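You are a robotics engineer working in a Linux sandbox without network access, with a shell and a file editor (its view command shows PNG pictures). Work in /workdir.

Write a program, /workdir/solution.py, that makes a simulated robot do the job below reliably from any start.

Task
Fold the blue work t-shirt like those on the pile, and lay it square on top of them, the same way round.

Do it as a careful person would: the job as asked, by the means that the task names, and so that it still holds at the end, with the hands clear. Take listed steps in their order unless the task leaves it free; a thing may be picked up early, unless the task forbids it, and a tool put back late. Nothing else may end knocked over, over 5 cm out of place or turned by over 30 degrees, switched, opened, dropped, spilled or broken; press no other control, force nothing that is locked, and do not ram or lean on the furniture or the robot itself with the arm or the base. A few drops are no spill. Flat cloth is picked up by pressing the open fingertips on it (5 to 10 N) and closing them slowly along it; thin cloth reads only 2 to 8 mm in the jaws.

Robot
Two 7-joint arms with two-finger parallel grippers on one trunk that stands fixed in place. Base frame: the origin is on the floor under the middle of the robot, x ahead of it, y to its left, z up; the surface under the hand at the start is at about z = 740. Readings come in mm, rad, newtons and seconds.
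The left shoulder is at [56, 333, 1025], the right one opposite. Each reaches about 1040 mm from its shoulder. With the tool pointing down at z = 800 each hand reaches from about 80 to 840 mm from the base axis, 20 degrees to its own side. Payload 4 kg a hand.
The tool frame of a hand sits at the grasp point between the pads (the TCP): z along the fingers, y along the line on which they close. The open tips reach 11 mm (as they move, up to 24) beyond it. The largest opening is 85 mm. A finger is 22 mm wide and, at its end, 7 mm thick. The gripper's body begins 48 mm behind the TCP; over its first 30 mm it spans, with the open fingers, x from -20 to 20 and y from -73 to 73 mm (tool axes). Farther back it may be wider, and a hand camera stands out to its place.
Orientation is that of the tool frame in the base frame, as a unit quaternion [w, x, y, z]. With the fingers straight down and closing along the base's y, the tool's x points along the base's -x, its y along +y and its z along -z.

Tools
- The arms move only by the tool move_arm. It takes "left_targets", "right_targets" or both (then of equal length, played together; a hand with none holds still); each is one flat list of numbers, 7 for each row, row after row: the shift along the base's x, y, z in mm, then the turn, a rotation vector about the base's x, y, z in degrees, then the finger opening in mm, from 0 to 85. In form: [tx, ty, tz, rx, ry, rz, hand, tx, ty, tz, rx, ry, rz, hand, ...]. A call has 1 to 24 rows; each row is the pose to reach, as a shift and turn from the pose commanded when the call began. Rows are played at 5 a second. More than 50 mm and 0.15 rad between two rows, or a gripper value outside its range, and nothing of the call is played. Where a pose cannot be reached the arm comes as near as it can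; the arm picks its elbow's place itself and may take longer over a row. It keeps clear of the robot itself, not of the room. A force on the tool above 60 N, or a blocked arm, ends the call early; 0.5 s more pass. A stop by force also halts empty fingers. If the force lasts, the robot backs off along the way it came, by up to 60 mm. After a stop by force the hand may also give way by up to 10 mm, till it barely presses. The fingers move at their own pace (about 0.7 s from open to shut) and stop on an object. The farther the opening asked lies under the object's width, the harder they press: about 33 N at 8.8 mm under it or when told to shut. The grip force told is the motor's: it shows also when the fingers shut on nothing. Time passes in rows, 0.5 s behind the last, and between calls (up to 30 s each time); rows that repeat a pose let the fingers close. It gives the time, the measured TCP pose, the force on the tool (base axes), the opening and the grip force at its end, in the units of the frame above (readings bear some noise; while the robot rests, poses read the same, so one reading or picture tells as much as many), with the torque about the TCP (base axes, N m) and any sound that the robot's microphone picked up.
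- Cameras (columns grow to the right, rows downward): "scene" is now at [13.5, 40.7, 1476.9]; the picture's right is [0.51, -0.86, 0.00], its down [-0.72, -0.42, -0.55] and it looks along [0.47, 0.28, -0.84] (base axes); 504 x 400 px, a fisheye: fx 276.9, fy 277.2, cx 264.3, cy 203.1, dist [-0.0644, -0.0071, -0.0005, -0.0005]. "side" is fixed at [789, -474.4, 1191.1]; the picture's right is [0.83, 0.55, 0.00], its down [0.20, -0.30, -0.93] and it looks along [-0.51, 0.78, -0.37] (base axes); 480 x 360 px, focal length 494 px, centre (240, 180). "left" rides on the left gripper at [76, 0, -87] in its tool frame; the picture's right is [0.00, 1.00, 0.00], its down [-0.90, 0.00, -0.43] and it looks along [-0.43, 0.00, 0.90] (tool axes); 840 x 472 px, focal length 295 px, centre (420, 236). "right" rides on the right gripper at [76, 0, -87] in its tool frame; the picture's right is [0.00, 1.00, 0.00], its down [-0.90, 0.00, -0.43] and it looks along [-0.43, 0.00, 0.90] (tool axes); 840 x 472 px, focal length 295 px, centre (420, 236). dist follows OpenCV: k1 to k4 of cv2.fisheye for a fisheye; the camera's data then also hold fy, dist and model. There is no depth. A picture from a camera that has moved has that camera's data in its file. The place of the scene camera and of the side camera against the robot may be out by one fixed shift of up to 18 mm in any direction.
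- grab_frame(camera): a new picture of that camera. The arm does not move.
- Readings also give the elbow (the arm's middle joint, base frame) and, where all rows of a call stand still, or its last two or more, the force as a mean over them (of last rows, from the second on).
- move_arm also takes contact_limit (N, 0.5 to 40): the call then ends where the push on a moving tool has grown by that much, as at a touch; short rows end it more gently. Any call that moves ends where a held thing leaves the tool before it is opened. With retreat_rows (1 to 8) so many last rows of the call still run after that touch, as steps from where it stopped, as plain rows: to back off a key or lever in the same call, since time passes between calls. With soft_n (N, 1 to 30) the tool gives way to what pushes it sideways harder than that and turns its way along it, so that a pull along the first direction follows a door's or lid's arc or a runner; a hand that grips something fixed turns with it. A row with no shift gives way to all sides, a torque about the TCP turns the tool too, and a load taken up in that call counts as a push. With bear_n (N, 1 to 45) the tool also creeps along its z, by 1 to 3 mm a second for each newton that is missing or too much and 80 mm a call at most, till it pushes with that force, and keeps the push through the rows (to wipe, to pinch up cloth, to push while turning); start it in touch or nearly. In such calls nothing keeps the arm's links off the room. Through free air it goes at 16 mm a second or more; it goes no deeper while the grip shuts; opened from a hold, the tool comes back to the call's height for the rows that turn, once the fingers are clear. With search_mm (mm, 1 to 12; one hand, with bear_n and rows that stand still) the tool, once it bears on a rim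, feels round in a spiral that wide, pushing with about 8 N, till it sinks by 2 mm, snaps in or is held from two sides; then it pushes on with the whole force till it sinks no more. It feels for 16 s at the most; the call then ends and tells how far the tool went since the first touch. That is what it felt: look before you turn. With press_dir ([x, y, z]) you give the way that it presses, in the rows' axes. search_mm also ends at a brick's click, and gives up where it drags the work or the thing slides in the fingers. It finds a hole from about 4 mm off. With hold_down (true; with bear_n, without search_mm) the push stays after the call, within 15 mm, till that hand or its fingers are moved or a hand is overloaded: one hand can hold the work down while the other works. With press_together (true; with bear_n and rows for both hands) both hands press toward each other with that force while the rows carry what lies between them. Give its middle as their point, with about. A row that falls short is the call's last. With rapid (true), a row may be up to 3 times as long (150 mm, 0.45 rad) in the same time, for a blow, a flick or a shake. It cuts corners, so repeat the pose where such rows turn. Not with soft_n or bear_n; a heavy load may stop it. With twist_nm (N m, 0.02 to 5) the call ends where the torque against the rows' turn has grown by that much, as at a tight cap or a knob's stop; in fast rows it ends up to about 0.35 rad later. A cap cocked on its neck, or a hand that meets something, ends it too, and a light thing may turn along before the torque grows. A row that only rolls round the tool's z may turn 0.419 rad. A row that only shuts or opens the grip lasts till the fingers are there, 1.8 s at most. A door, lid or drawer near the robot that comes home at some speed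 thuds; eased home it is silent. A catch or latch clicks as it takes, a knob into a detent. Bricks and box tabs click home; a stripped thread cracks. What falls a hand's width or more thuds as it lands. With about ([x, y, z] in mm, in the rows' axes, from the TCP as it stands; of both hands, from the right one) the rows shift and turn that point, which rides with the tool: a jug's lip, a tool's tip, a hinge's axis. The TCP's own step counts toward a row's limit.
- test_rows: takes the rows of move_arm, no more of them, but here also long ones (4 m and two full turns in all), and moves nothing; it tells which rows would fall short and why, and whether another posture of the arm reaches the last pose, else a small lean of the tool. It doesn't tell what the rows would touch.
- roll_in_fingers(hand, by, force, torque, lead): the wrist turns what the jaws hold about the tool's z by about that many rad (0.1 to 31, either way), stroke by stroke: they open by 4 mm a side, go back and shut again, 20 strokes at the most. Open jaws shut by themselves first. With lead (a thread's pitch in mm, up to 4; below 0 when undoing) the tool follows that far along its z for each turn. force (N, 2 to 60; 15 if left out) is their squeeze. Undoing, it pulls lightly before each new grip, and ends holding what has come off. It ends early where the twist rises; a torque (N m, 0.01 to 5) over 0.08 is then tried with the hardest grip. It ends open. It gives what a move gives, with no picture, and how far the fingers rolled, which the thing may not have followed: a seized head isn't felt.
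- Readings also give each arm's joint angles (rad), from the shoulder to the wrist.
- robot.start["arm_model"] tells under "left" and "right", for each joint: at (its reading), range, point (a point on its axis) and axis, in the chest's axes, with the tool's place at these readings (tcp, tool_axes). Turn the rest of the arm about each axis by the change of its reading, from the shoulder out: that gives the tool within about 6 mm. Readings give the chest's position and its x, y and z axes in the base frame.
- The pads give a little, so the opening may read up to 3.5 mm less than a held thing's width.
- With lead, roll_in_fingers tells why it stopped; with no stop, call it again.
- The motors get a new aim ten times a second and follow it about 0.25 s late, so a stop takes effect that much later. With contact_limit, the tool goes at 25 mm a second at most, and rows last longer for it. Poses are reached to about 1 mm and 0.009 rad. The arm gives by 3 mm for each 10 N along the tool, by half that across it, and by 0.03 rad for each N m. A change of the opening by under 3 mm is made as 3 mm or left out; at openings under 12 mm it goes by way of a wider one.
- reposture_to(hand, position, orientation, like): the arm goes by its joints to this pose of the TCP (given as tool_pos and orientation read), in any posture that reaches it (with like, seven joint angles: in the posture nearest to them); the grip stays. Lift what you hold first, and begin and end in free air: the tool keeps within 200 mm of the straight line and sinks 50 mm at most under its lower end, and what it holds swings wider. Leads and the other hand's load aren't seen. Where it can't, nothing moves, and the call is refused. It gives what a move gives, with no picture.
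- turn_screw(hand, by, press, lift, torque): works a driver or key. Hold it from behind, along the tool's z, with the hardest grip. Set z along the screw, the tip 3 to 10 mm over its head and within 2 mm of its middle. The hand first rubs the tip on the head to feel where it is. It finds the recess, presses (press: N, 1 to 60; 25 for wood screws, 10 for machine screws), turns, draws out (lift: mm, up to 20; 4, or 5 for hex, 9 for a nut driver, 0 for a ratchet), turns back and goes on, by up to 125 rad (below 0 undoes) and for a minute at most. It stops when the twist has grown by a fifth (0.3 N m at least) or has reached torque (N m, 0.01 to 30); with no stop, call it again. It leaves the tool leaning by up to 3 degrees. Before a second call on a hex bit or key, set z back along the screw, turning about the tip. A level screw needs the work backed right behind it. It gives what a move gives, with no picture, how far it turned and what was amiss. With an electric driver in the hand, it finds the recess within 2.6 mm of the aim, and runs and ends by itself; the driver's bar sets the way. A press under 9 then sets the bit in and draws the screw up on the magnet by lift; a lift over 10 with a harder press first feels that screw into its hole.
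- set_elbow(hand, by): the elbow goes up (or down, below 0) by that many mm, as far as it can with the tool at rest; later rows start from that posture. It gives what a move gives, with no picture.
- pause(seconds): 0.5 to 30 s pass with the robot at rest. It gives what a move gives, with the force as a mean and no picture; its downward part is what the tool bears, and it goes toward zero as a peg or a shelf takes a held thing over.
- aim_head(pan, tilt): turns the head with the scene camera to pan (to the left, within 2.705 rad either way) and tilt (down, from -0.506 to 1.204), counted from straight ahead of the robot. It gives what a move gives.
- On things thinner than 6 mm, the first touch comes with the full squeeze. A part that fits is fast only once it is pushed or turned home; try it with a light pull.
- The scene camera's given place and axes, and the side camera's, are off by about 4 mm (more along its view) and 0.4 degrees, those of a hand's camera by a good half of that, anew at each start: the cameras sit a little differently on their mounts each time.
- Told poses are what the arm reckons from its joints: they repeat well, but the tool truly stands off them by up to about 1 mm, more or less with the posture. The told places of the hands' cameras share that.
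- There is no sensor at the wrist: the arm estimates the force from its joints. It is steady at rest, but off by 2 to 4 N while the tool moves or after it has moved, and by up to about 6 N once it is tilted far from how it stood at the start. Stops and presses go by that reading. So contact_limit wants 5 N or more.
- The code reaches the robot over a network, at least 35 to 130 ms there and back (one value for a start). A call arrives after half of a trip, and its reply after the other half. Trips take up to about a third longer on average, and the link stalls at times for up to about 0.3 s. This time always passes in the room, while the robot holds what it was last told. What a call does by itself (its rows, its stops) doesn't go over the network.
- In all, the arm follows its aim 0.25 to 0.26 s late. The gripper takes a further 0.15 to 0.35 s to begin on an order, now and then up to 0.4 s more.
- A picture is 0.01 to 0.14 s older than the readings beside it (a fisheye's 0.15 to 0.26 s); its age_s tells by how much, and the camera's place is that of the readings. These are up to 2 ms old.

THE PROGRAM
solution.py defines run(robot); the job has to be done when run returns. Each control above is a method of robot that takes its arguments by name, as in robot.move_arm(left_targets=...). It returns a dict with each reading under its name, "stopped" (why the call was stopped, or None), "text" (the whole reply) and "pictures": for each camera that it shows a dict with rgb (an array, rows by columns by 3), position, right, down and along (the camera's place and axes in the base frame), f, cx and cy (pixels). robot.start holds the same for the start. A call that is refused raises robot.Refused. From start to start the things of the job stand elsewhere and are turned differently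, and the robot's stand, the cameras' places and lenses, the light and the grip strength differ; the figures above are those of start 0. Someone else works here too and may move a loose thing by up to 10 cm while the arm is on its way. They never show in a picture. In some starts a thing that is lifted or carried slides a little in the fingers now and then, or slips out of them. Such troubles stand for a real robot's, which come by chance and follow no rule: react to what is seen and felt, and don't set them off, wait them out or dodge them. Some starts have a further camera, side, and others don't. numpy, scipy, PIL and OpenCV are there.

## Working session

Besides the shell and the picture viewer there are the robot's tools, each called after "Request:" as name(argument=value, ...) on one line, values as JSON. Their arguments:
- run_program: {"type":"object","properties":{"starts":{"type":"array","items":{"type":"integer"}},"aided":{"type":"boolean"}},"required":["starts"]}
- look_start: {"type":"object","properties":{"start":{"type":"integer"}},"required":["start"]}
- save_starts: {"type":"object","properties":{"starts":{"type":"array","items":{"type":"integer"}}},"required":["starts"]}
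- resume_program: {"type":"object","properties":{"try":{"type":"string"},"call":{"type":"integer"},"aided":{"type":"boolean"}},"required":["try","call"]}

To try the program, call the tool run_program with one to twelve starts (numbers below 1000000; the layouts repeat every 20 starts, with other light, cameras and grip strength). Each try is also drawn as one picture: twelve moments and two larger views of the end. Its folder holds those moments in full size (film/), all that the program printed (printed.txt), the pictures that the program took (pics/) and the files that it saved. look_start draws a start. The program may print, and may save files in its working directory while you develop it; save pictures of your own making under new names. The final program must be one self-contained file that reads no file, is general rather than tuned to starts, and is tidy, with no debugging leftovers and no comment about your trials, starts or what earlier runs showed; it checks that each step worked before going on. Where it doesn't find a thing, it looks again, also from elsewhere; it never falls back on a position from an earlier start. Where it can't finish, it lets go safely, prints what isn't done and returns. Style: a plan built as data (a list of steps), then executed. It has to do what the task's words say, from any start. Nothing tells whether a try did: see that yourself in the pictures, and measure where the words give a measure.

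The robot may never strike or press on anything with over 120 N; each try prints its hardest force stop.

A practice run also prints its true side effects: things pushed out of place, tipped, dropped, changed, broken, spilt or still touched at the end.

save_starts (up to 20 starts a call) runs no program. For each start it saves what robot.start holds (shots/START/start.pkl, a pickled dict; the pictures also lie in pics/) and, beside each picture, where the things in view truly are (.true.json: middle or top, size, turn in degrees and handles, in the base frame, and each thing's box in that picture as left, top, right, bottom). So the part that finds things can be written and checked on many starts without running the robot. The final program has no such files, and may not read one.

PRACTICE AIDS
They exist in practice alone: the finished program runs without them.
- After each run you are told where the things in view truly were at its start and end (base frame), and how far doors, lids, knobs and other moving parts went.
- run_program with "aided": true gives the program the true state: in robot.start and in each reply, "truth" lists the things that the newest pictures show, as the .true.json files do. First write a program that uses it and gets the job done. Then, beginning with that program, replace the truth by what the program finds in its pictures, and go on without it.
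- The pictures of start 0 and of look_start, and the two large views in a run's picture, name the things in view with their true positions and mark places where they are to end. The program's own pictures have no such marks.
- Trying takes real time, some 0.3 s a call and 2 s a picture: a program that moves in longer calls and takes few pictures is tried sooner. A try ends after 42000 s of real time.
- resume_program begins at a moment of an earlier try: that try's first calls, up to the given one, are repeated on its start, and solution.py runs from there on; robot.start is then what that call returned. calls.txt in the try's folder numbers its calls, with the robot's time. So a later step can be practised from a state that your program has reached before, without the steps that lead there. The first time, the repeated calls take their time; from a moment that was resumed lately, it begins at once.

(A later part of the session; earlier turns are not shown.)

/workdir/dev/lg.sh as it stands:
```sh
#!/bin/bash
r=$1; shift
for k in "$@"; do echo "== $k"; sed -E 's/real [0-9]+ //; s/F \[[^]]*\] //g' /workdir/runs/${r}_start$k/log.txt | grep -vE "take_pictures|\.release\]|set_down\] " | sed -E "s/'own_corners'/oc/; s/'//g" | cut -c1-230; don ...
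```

View /workdir/v/m.png

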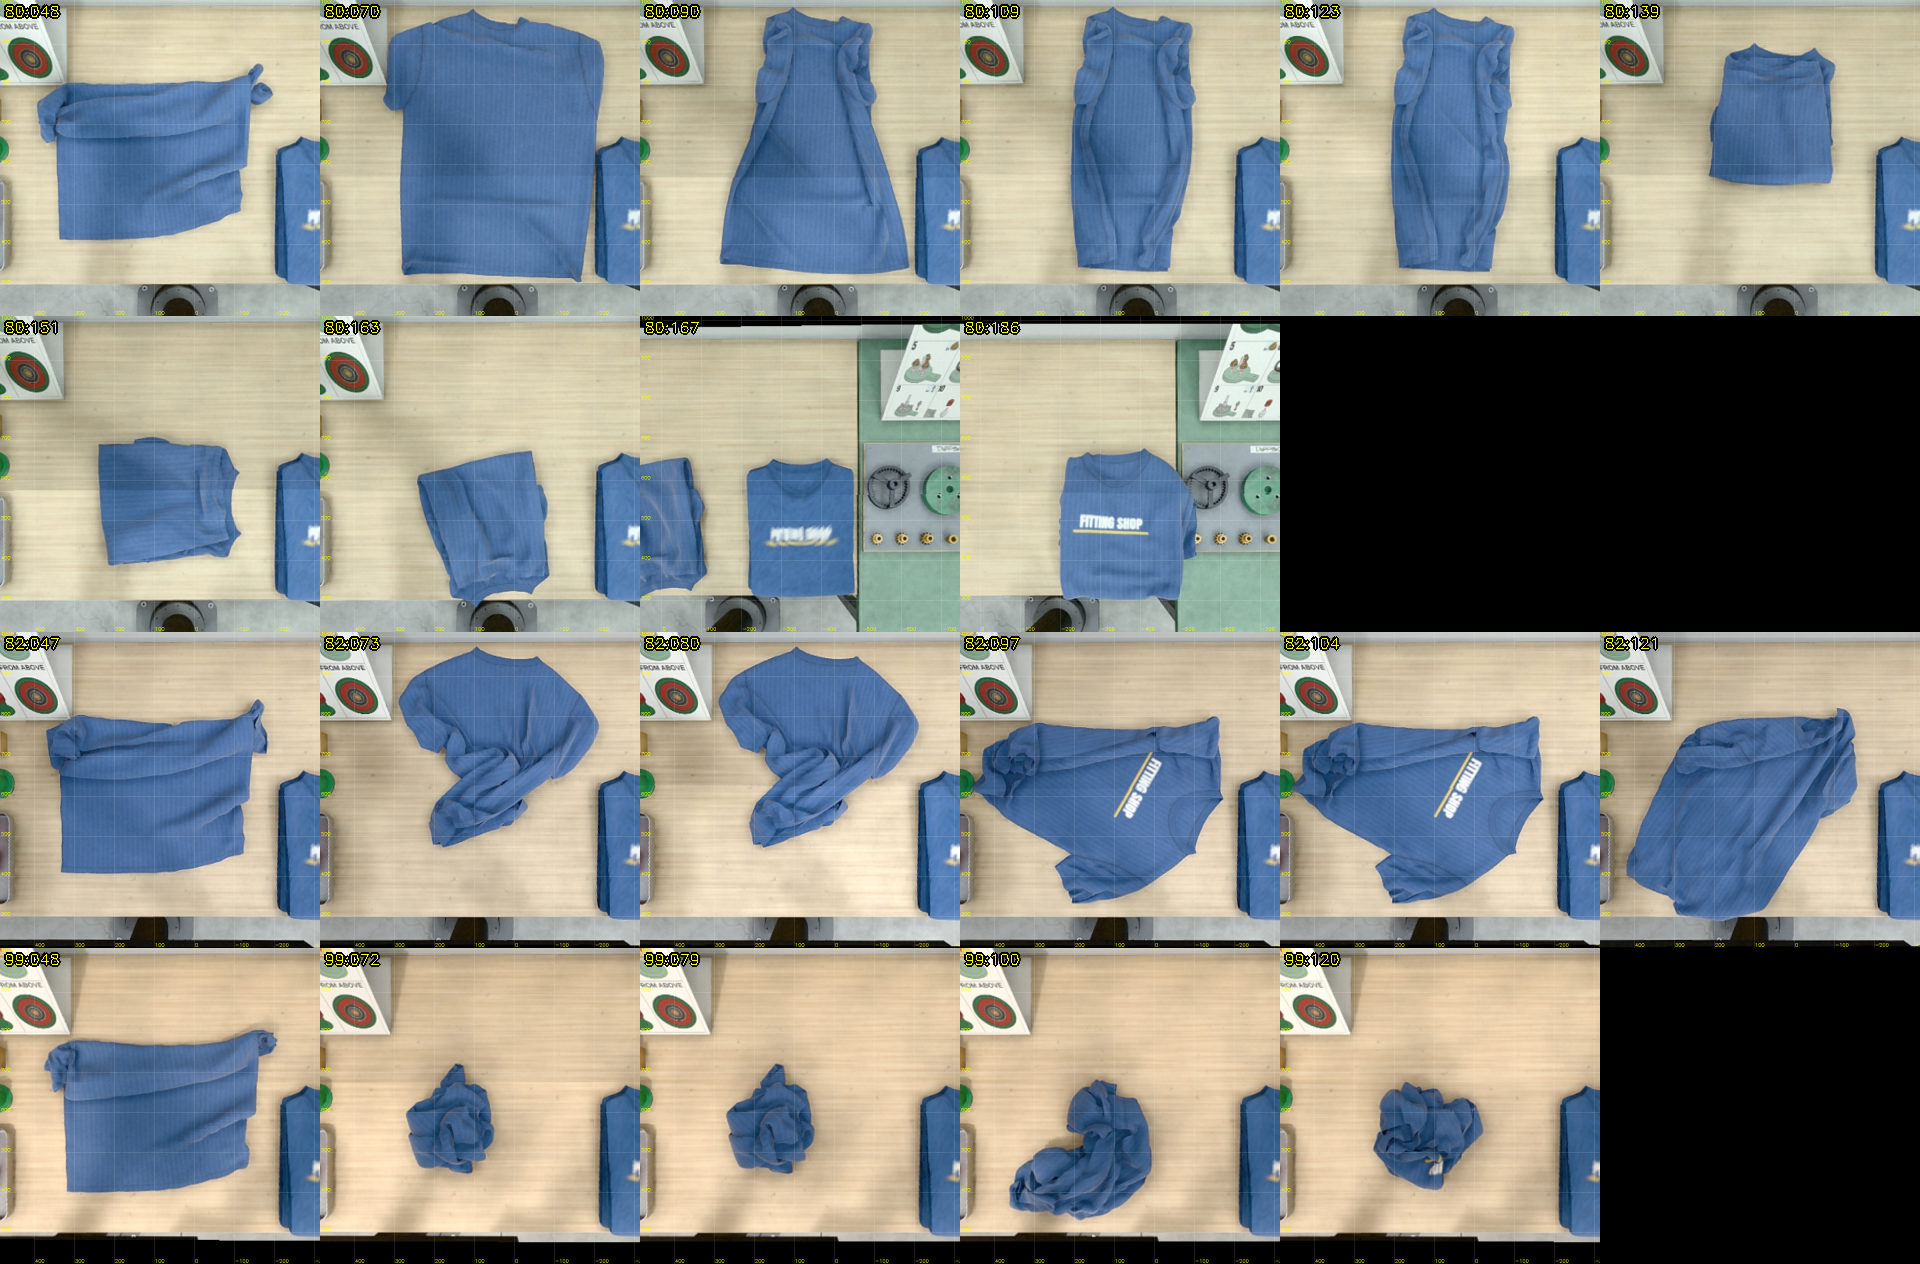

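```bash
cd /workdir && PAD=1 python3 dev/looks.py 026 7 280 81 84 95; bash dev/lg.sh 026 80 81 | awk '/== /{print} /open the shirt/{f=1} /find the pile/{f=0} f' | cut -c1-190
```

```text
== 80
step: open the shirt by its sleeves
30 [open_by_sleeves.pinch] t 66.0  | l [522, 167, 744] lean 0 w 4.0 g 32.5 | r [462, -31, 745] lean 0 w 3.6 g 27.8
31 [run.open_by_sleeves] t 71.3  | l [318, 482, 1333] lean 26 w 4.0 g 32.1 | r [317, -91, 1292] lean 18 w 3.6 g 28.0
32 [run.open_by_sleeves] t 75.5  | l [688, 349, 773] lean 0 w 4.0 g 32.3 | r [753, -126, 823] lean 6 w 3.6 g 27.3
     truth {centre: [675, 107, 753], top_z: 794, oc: [[488, -115, 742], [411, 330, 751], [667, 363, 757], [767, -173, 751]], neck: [738, 159, 742]} 0.5 pic 38
step: lay it out face down
44 [lay_face_down.pinch] t 100.6  | l [436, 309, 744] lean 0 w 2.0 g 30.8 | r [501, -88, 745] lean 0 w 6.8 g 3.5
45 [lay_face_down.carry] t 106.8  | l [962, 231, 1419] lean 90 w 2.0 g 30.9 | r [943, -171, 1417] lean 87 w 3.6 g 32.1
47 [lay_face_down.carry] t 108.2  | l [962, 231, 1419] lean 90 w 2.0 g 30.8 | r [943, -171, 1417] lean 87 w 3.6 g 32.5
49 [lay_face_down.carry] t 114.5  | l [353, 259, 759] lean 0 w 2.0 g 30.8 | r [335, -142, 758] lean 0 w 3.6 g 31.8
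     truth {centre: [671, 36, 745], top_z: 765, oc: [[306, -168, 742], [324, 269, 756], [853, 245, 741], [812, -167, 748]], neck: [953, 27, 742]} 0.9 pic 55
step: fold in the sleeves
61 [fold_in.pinch] t 137.7  | l [841, 256, 748] lean 14 w 4.4 g 32.2 | r [818, -198, 750] lean 11 w 7.6 g 9.2
62 [fold_in.fold_over] t 139.8  | l [833, 112, 761] lean 19 w 4.4 g 32.5
65 [fold_in.fold_over] t 145.8  | r [822, -26, 760] lean 21 w 6.8 g 6.6
     truth {centre: [682, 40, 751], top_z: 811, oc: [[340, -188, 754], [352, 279, 752], [852, 123, 753], [847, -59, 766]], neck: [964, 25, 742]} 0.6 pic 71
step: bring the hem on to the table
step: fold in the lower sides
77 [fold_in.pinch] t 170.9  | l [391, 256, 744] lean 0 w 2.4 g 31.6 | r [383, -153, 745] lean 0 w 6.8 g 4.1
78 [fold_in.fold_over] t 173.1  | l [396, 107, 763] lean 1 w 2.0 g 31.5
81 [fold_in.fold_over] t 178.9  | r [394, 13, 764] lean 0 w 3.2 g 31.8
     truth {centre: [682, 44, 752], top_z: 811, oc: [[340, 9, 763], [355, 110, 753], [850, 125, 752], [845, -59, 766]], neck: [964, 25, 742]} 0.5 pic 87
step: straighten the sides
92 [fold_in.pinch] t 195.9  | r [637, -71, 748] lean 0 w 4.0 g 31.9
93 [fold_in.fold_over] t 197.4  | r [636, -45, 761] lean 0 w 3.6 g 32.6
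     truth {centre: [681, 45, 752], top_z: 810, oc: [[343, 6, 763], [355, 109, 753], [850, 125, 752], [837, -61, 766]], neck: [961, 20, 742]} 0.5 pic 99
step: fold it in half
105 [fold_in_half.take_edge] t 221.2  | l [360, 168, 745] lean 5 w 4.0 g 7.2 | r [350, -20, 746] lean 5 w 4.4 g 32.5
106 [fold_in_half.carry] t 222.7  | l [257, 174, 759] lean 7 w 3.6 g 5.9 | r [249, -18, 758] lean 0 w 4.4 g 32.0
107 [fold_in_half.fold_over] t 228.3  | l [817, 148, 774] lean 14 w 3.6 g 6.5 | r [810, -43, 775] lean 18 w 4.4 g 32.2
     truth {centre: [705, 42, 756], top_z: 795, oc: [[799, -38, 748], [843, 96, 752], [754, 129, 753], [752, -62, 765]], neck: [873, 19, 742]} 0.3 pic 113
step: turn it round on the table
119 [turn_round.slide] t 250.0  | l [639, 174, 751] lean 0 w 40.0 g 1.0 | r [459, -37, 752] lean 1 w 40.0 g 1.0
120 [turn_round.slide] t 251.1  | l [639, 174, 837] lean 0 w 39.6 g 0.0 | r [458, -36, 840] lean 1 w 39.6 g 0.0
     truth {centre: [540, 69, 755], top_z: 791, oc: [[469, -36, 749], [611, -60, 749], [634, 32, 753], [440, 11, 765]], neck: [538, -100, 742]} 0.3 pic 124
130 [turn_round.slide] t 266.7  | l [599, 150, 746] lean 0 w 39.6 g 0.1 | r [389, -32, 750] lean 0 w 40.4 g 1.0
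131 [turn_round.slide] t 267.8  | l [598, 149, 834] lean 0 w 39.6 g 0.0 | r [387, -32, 837] lean 0 w 40.0 g 0.1
     truth {centre: [488, 65, 755], top_z: 787, oc: [[373, 109, 750], [369, -23, 752], [463, -31, 752], [412, 145, 765]], neck: [316, 29, 742]} 0.3 pic 135
step: bring the pile within reach
     truth {centre: [488, 65, 755], top_z: 787, oc: [[373, 109, 750], [369, -23, 752], [463, -31, 752], [412, 145, 765]], neck: [316, 29, 742]} 0.3 pic 139
step: lay the shirt on the pile
146 [lay_on_pile.take_edge] t 297.5  | l [604, 191, 755] lean 11 w 7.6 g 30.6 | r [649, 1, 752] lean 16 w 8.0 g 14.9
147 [lay_on_pile.carry] t 303.0  | l [672, -242, 1139] lean 45 w 6.4 g 27.4 | r [677, -448, 1143] lean 15 w 7.2 g 11.9
148 [lay_on_pile.carry] t 304.4  | l [672, -241, 1139] lean 45 w 6.4 g 27.2 | r [677, -447, 1143] lean 15 w 7.2 g 11.8
150 [lay_on_pile.carry] t 308.2  | l [320, -250, 796] lean 2 w 6.8 g 28.5 | r [318, -455, 791] lean 1 w 7.6 g 13.4
step: check how it lies
     truth {centre: [464, -355, 790], top_z: 821, oc: [[577, -301, 782], [545, -497, 793], [538, -536, 770], [569, -232, 783]], neck: [666, -340, 781]} 0.3 pic 156
step: put the pile back in its place
not done: an edge of the shirt lies 55 mm off the piles
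== 81
== 81
variant 81 {LEAD: 35}
step: open the shirt by its sleeves
30 [open_by_sleeves.pinch] t 59.9  | l [519, -189, 745] lean 0 w 4.1 g 25.0 | r [530, -393, 745] lean 0 w 3.3 g 34.3
31 [run.open_by_sleeves] t 64.3  | l [319, 67, 1324] lean 23 w 4.1 g 24.9 | r [318, -507, 1287] lean 18 w 3.3 g 33.8
32 [run.open_by_sleeves] t 68.8  | l [689, -66, 762] lean 8 w 4.1 g 24.3 | r [753, -543, 817] lean 6 w 3.3 g 34.2
     truth {centre: [668, -303, 754], top_z: 803, oc: [[479, -506, 742], [414, -73, 751], [663, -56, 758], [751, -587, 741]], neck: [716, -241, 742]} 0.5 pic 39
step: lay it out face down
45 [lay_face_down.pinch] t 96.5  | l [439, -100, 744] lean 0 w 2.2 g 17.0 | r [491, -510, 746] lean 0 w 4.4 g 33.8
46 [lay_face_down.carry] t 103.1  | l [890, -158, 1409] lean 111 w 1.9 g 16.3 | r [880, -561, 1412] lean 78 w 4.1 g 33.9
48 [lay_face_down.carry] t 104.3  | l [890, -158, 1409] lean 111 w 1.9 g 16.8 | r [880, -561, 1412] lean 78 w 4.1 g 33.6
50 [lay_face_down.carry] t 110.8  | l [355, -147, 828] lean 1 w 1.9 g 17.1 | r [345, -550, 832] lean 0 w 3.7 g 33.8
51 [lay_face_down.carry] t 112.2  | l [280, -145, 749] lean 6 w 1.9 g 17.1 | r [270, -548, 753] lean 0 w 3.7 g 33.9
     truth {centre: [577, -377, 743], top_z: 795, oc: [[291, -562, 649], [280, -121, 696], [775, -157, 741], [696, -588, 741]], neck: [846, -438, 742]} 0.8 pic 57
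step: fold in the sleeves
63 [fold_in.pinch] t 134.9  | l [751, -136, 749] lean 23 w 3.7 g 24.2 | r [720, -586, 747] lean 0 w 4.4 g 33.6
64 [fold_in.fold_over] t 137.5  | l [740, -320, 756] lean 47 w 3.7 g 24.8
67 [fold_in.fold_over] t 143.2  | r [724, -452, 756] lean 1 w 4.4 g 34.1
     truth {centre: [582, -380, 747], top_z: 795, oc: [[290, -577, 663], [287, -108, 737], [778, -283, 754], [715, -480, 766]], neck: [848, -436, 742]} 0.6 pic 73
step: bring the hem on to the table
78 [slide_up.slide] t 162.4  | r [878, -399, 735] lean 21 w 85.5 g 1.6
79 [slide_up.slide] t 164.1  | r [877, -398, 818] lean 23 w 85.1 g 0.1
     truth {centre: [658, -380, 749], top_z: 792, oc: [[280, -564, 731], [366, -97, 748], [858, -288, 755], [782, -490, 768]], neck: [949, -437, 742]} 0.7 pic 83
step: fold in the lower sides
89 [fold_in.pinch] t 184.2  | l [379, -127, 744] lean 0 w 4.1 g 24.4 | r [347, -545, 745] lean 0 w 3.7 g 33.5
90 [fold_in.fold_over] t 187.2  | l [369, -321, 756] lean 4 w 3.7 g 24.0
93 [fold_in.fold_over] t 193.9  | r [367, -404, 759] lean 0 w 3.7 g 33.2
     truth {centre: [658, -379, 750], top_z: 787, oc: [[315, -446, 768], [353, -326, 760], [857, -289, 755], [777, -488, 767]], neck: [949, -438, 742]} 0.5 pic 99
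step: straighten the sides
105 [fold_in.pinch] t 222.4  | l [686, -243, 750] lean 27 w 8.1 g 4.2 | r [662, -513, 747] lean 0 w 7.8 g 3.8
106 [fold_in.fold_over] t 224.6  | l [682, -274, 753] lean 30 w 5.2 g 32.8
109 [fold_in.fold_over] t 230.1  | r [666, -476, 756] lean 0 w 4.4 g 30.5
     truth {centre: [657, -380, 750], top_z: 784, oc: [[315, -446, 768], [359, -325, 763], [852, -294, 760], [770, -486, 765]], neck: [947, -435, 742]} 0.5 pic 116
123 [fold_in.pinch] t 260.3  | l [849, -266, 754] lean 59 w 3.7 g 28.0 | r [823, -532, 749] lean 18 w 2.2 g 32.4
124 [fold_in.fold_over] t 262.0  | l [845, -291, 760] lean 73 w 3.7 g 28.0
127 [fold_in.fold_over] t 269.5  | r [825, -497, 753] lean 15 w 2.2 g 32.7
     truth {centre: [659, -381, 749], top_z: 782, oc: [[315, -446, 768], [359, -325, 762], [853, -314, 762], [771, -483, 765]], neck: [954, -437, 742]} 0.5 pic 134
141 [fold_in.pinch] t 300.1  | l [705, -252, 751] lean 31 w 3.7 g 26.9 | r [636, -502, 746] lean 0 w 5.9 g 5.6
142 [fold_in.fold_over] t 301.7  | l [700, -273, 752] lean 33 w 3.7 g 27.2
145 [fold_in.fold_over] t 306.6  | r [638, -475, 756] lean 1 w 5.2 g 3.9
     truth {centre: [660, -380, 749], top_z: 783, oc: [[318, -445, 768], [362, -325, 763], [852, -306, 760], [769, -482, 764]], neck: [953, -437, 742]} 0.5 pic 152
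step: fold it in half
158 [fold_in_half.take_edge] t 336.7  | l [349, -248, 746] lean 6 w 6.3 g 15.1 | r [331, -425, 748] lean 9 w 8.1 g 33.4
159 [fold_in_half.carry] t 338.1  | l [249, -237, 748] lean 14 w 5.9 g 13.2 | r [230, -413, 752] lean 19 w 7.8 g 31.8
160 [fold_in_half.fold_over] t 343.8  | l [809, -302, 765] lean 60 w 5.2 g 34.4 | r [790, -478, 769] lean 8 w 7.8 g 32.2
     truth {centre: [700, -381, 753], top_z: 789, oc: [[854, -502, 749], [837, -387, 744], [771, -287, 750], [688, -472, 759]], neck: [868, -414, 742]} 0.3 pic 167
step: turn it round on the table
174 [turn_round.slide] t 372.1  | l [640, -90, 749] lean 4 w 40.7 g 0.0 | r [461, -300, 752] lean 0 w 40.3 g 0.6
175 [turn_round.slide] t 373.1  | l [640, -88, 835] lean 5 w 40.0 g 0.0 | r [459, -299, 840] lean 0 w 40.3 g 0.0
     truth {centre: [544, -193, 753], top_z: 786, oc: [[442, -358, 743], [562, -327, 744], [656, -249, 750], [449, -195, 759]], neck: [535, -359, 742]} 0.3 pic 179
185 [turn_round.slide] t 392.6  | l [599, -110, 752] lean 0 w 40.3 g 0.8 | r [391, -290, 748] lean 0 w 40.3 g 0.7
186 [turn_round.slide] t 393.6  | l [599, -107, 839] lean 2 w 40.0 g 0.1 | r [390, -289, 836] lean 0 w 40.0 g 0.0
     truth {centre: [504, -194, 752], top_z: 786, oc: [[337, -101, 744], [368, -209, 744], [445, -302, 751], [503, -101, 759]], neck: [337, -184, 742]} 0.3 pic 190
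step: bring the pile within reach
     truth {centre: [504, -194, 752], top_z: 786, oc: [[337, -101, 744], [368, -209, 744], [445, -302, 751], [503, -101, 759]], neck: [337, -184, 742]} 0.3 pic 194
195 [bring_pile_near.push_pile] t 411.8  | r [482, -909, 795] lean 2 w 83.2 g 0.2
196 [push_pile.touch_down] t 414.7  | r [482, -909, 737] lean 2 w 83.2 g 0.0
197 [bring_pile_near.push_pile] t 419.3  | r [479, -699, 737] lean 16 w 83.2 g 0.0
198 [bring_pile_near.push_pile] t 420.9  | r [480, -709, 847] lean 0 w 83.2 g 0.2
     truth {centre: [504, -194, 752], top_z: 786, oc: [[337, -101, 744], [368, -209, 744], [445, -302, 751], [503, -101, 759]], neck: [337, -184, 742]} 0.3 pic 202
     truth {centre: [504, -194, 752], top_z: 786, oc: [[337, -101, 744], [368, -209, 744], [445, -302, 751], [503, -101, 759]], neck: [337, -184, 742]} 0.3 pic 206
step: lay the shirt on the pile
213 [lay_on_pile.take_edge] t 444.0  | l [644, -90, 753] lean 18 w 8.9 g 33.9 | r [640, -288, 749] lean 11 w 6.7 g 29.3
214 [lay_on_pile.carry] t 450.2  | l [656, -434, 1141] lean 70 w 8.1 g 30.5 | r [669, -642, 1125] lean 21 w 5.5 g 25.5
216 [lay_on_pile.carry] t 451.1  | l [656, -433, 1141] lean 70 w 8.1 g 30.6 | r [669, -642, 1125] lean 21 w 5.5 g 26.0
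217 [lay_on_pile.carry] t 454.9  | l [303, -460, 799] lean 24 w 8.5 g 32.5 | r [327, -666, 790] lean 1 w 5.5 g 26.3
step: check how it lies
     truth {centre: [446, -553, 792], top_z: 820, oc: [[582, -453, 798], [605, -621, 786], [535, -652, 794], [460, -444, 793]], neck: [623, -522, 781]} 0.3 pic 224
step: put the pile back in its place
225 [put_pile_back.push_pile] t 473.7  | r [449, -379, 811] lean 15 w 83.6 g 0.1
226 [push_pile.touch_down] t 477.4  | r [449, -379, 733] lean 15 w 83.6 g 0.5
227 [put_pile_back.push_pile] t 482.1  | r [471, -608, 733] lean 15 w 83.6 g 0.6
228 [put_pile_back.push_pile] t 483.4  | r [470, -598, 842] lean 0 w 83.6 g 0.1
     truth {centre: [472, -759, 792], top_z: 820, oc: [[603, -653, 798], [635, -820, 786], [566, -854, 794], [481, -650, 793]], neck: [647, -720, 781]} 0.3 pic 232
done
```

View /workdir/v/m.png

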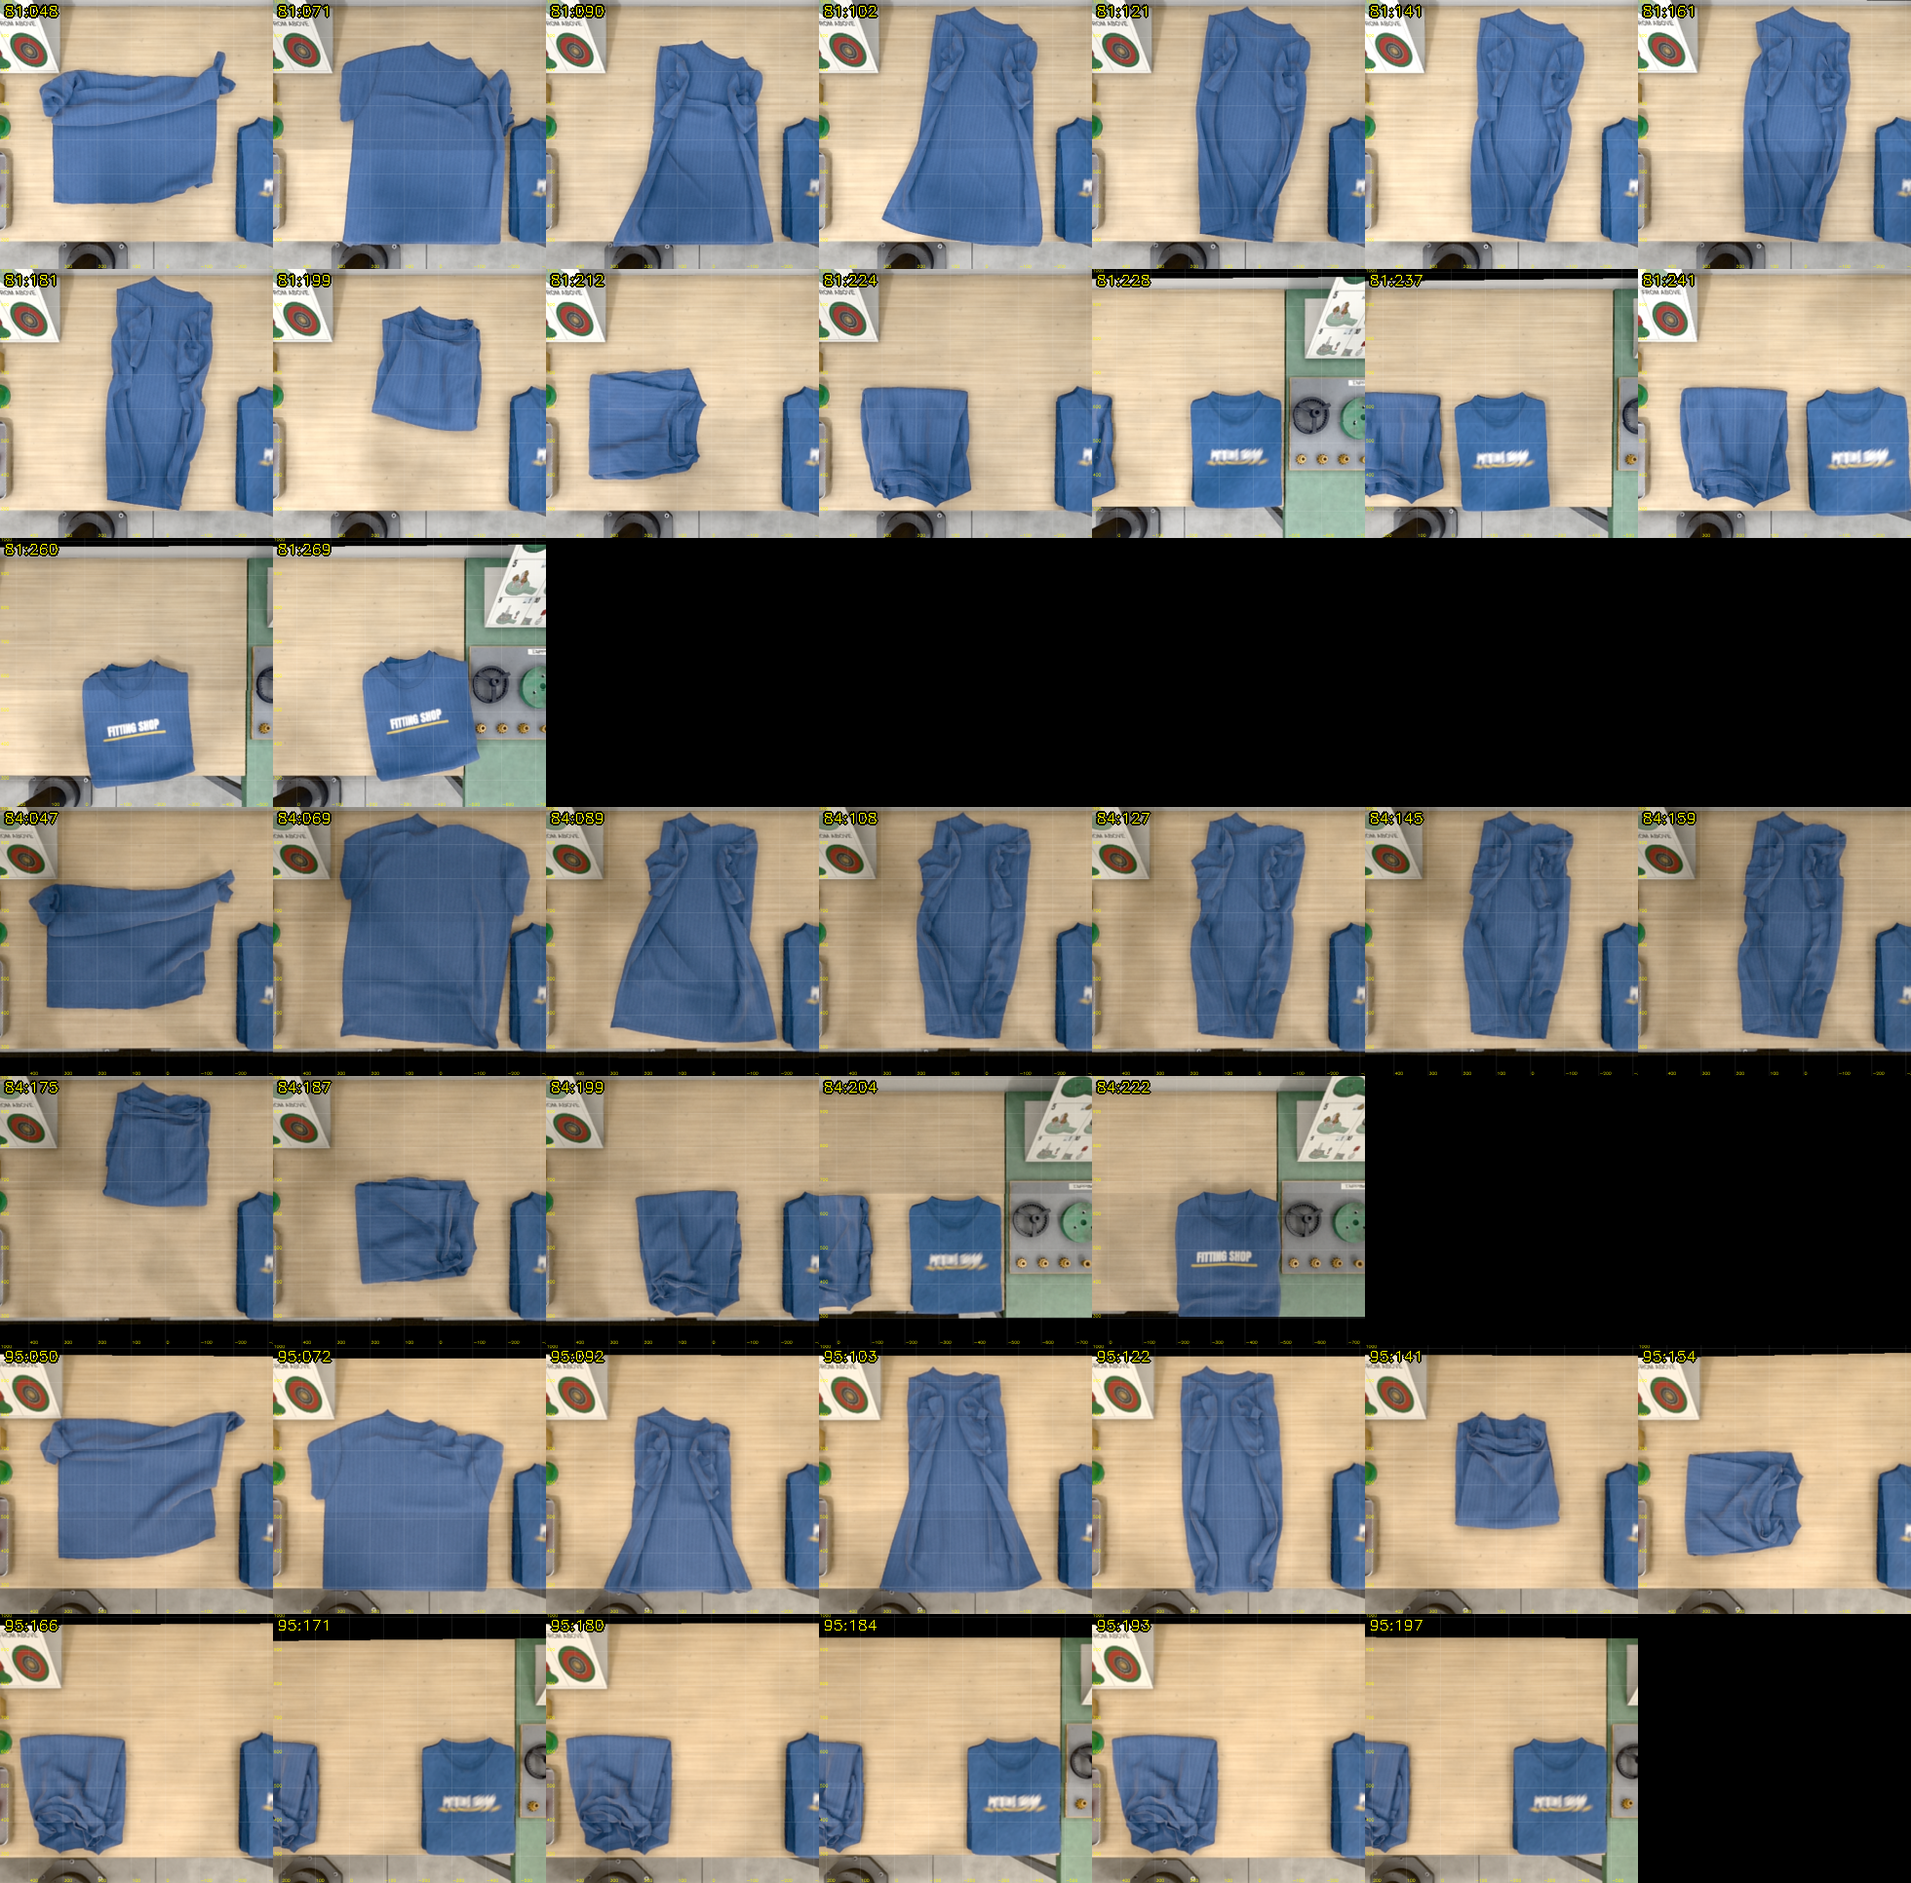

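```bash
cd /workdir; for d in runs/01[6-8]_* runs/020_* runs/023_* runs/026_*; do echo -n "$(basename $d): "; awk '/step: lay it/{f=1} f&&/pinch/{l=$0} f&&/carry/{print l "  >> " $0; exit}' $d/log.txt | sed -E 's/real [0-9]+ //g; s/F \[[^]]*\] //g; s/lean [0-9]+ //g; s/\[[a-z_.]+\] t [0-9.]+//g; s/J \[[^]]*\]//g' | cut -c1-210; echo; done | grep -v '^$'; ls old; grep -n "lay_face_down" -A12 old/c_steps_020.py | grep -n -i "pinch" 
```

```text
016_start0: 
016_start1: 
016_start10: 
016_start11: 
016_start2: 
016_start3: 
016_start4: 
016_start5: 
016_start6: 
016_start7: 
016_start8: 
016_start9: 
017_start21: 
017_start22: 
017_start25: 
017_start27: 
017_start28: 
017_start29: 
017_start31: 
017_start35: 
017_start36: 
017_start37: 
017_start38: 
017_start39: 
018_start40: 64   | l [424, 307, 748] w 1.9 g 1.7  >> 65   | l [966, 199, 1425] w 0.0 g 26.5 | r [932, -198, 1428] w 3.3 g 33.6
018_start41: 48   | l [377, -64, 745] w 1.9 g 41.1 | r [406, -463, 747] w 4.1 g 41.2  >> 49   | l [762, -68, 1423] w 1.6 g 40.9 | r [761, -467, 1424] w 4.1 g 40.8
018_start42: 52   | l [340, 188, 745] w 2.4 g 6.3 | r [346, -220, 746] w 4.4 g 9.2  >> 53   | l [913, 59, 1423] w 2.4 g 5.9 | r [885, -345, 1423] w 4.4 g 9.0
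018_start44: 50   | l [308, 246, 745] w 3.3 g 3.8  >> 51   | l [666, 225, 1423] w 2.6 g 2.7 | r [666, -181, 1423] w 4.3 g 19.8
018_start52: 
018_start59: 
020_start60: 57   | l [381, 343, 744] w 4.8 g 17.6 | r [376, -63, 745] w 3.9 g 27.0  >> 58   | l [318, 346, 1436] w 4.5 g 17.7 | r [242, -52, 1436] w 3.6 g 27.0
020_start62: 57   | l [344, 197, 745] w 4.8 g 2.4 | r [383, -162, 745] w 2.2 g 23.6  >> 58   | l [273, 177, 1435] w 3.3 g 23.8 | r [205, -208, 1434] w 2.2 g 23.6 
020_start63: 57   | l [374, 242, 744] w 5.2 g 9.4 | r [378, -173, 745] w 2.0 g 45.0  >> 58   | l [320, 240, 1435] w 5.2 g 8.1 | r [241, -166, 1434] w 1.6 g 44.8
020_start64: 57   | l [260, 252, 746] w 4.1 g 14.9 | r [282, -158, 745] w 4.8 g 5.3  >> 58   | l [266, 254, 1433] w 4.1 g 14.8 | r [172, -146, 1434] w 2.4 g 39.9
020_start65: 57   | l [273, 210, 745] w 4.5 g 38.8 | r [294, -191, 746] w 6.8 g 6.4  >> 58   | l [262, 232, 1433] w 4.5 g 38.6 | r [176, -162, 1435] w 3.2 g 38.6
020_start68: 57   | l [375, 353, 744] w 5.2 g 5.2 | r [377, -59, 745] w 2.0 g 28.1  >> 58   | l [323, 352, 1437] w 4.9 g 4.3 | r [242, -53, 1437] w 2.0 g 27.7
023_start60: 44   | l [432, 308, 745] w 2.4 g 17.7 | r [486, -100, 745] w 6.3 g 2.3  >> 45   | l [967, 209, 1427] w 2.1 g 16.8 | r [935, -201, 1426] w 3.9 g 27.1
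023_start62: 44   | l [401, 163, 745] w 1.9 g 22.2 | r [421, -249, 744] w 3.7 g 23.5  >> 45   | l [923, 62, 1425] w 1.5 g 22.6 | r [893, -350, 1423] w 3.3 g 24.1
023_start63: 44   | l [433, 208, 745] w 2.0 g 30.9 | r [490, -199, 745] w 3.2 g 37.5  >> 45   | l [972, 93, 1426] w 2.0 g 30.6 | r [930, -311, 1425] w 2.9 g 36.0
023_start64: 44   | l [315, 223, 744] w 2.0 g 24.4 | r [364, -191, 745] w 4.1 g 10.2  >> 45   | l [868, 107, 1423] w 2.0 g 23.5 | r [830, -304, 1421] w 4.1 g 9.2
023_start65: 44   | l [334, 219, 745] w 2.0 g 24.7 | r [376, -194, 744] w 3.5 g 31.3  >> 45   | l [876, 88, 1423] w 2.0 g 25.0 | r [830, -322, 1423] w 3.5 g 31.1
023_start68: 44   | l [434, 314, 744] w 2.0 g 26.4 | r [482, -96, 745] w 4.1 g 28.0  >> 45   | l [967, 219, 1429] w 2.0 g 26.7 | r [939, -193, 1429] w 3.5 g 27.5
026_start80: 44   | l [436, 309, 744] w 2.0 g 30.8 | r [501, -88, 745] w 6.8 g 3.5  >> 45   | l [962, 231, 1419] w 2.0 g 30.9 | r [943, -171, 1417] w 3.6 g 32.1
026_start81: 45   | l [439, -100, 744] w 2.2 g 17.0 | r [491, -510, 746] w 4.4 g 33.8  >> 46   | l [890, -158, 1409] w 1.9 g 16.3 | r [880, -561, 1412] w 4.1 g 33.9
026_start82: 44   | l [386, 155, 745] w 2.0 g 16.3 | r [427, -249, 744] w 5.9 g 3.3  >> 45   | l [910, 74, 1413] w 1.1 g 14.1 | r [892, -327, 1411] w 3.5 g 28.5
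026_start84: 44   | l [349, 222, 744] w 2.3 g 25.9 | r [386, -186, 745] w 4.4 g 32.5  >> 45   | l [872, 107, 1413] w 2.0 g 24.2 | r [838, -293, 1415] w 4.0 g 31.6
026_start95: 46   | l [458, -263, 744] w 7.5 g 2.9 | r [515, -666, 745] w 7.2 g 3.2  >> 47   | l [840, -229, 1411] w 2.3 g 22.0 | r [839, -631, 1412] w 4.0 g 26.9
026_start99: 45   | l [327, -162, 744] w 1.2 g 19.0 | r [384, -560, 744] w 7.2 g 1.8  >> 46  stopped in row 22 (left hand): the held thing left the tool; the commanded pose  | l [832, -218, 1398] w 0.0 g 13.3 | r [820, -619
a_base_023.py
a_base_025.py
b_vision_023.py
b_vision_025.py
c_steps_018.py
c_steps_020.py
c_steps_023.py
c_steps_025.py
solution_020.py
6:292-    job.pinch({hand: Grip(corner, -50 * SIDE[hand]) for hand, corner in zip(HANDS, corners)})
```

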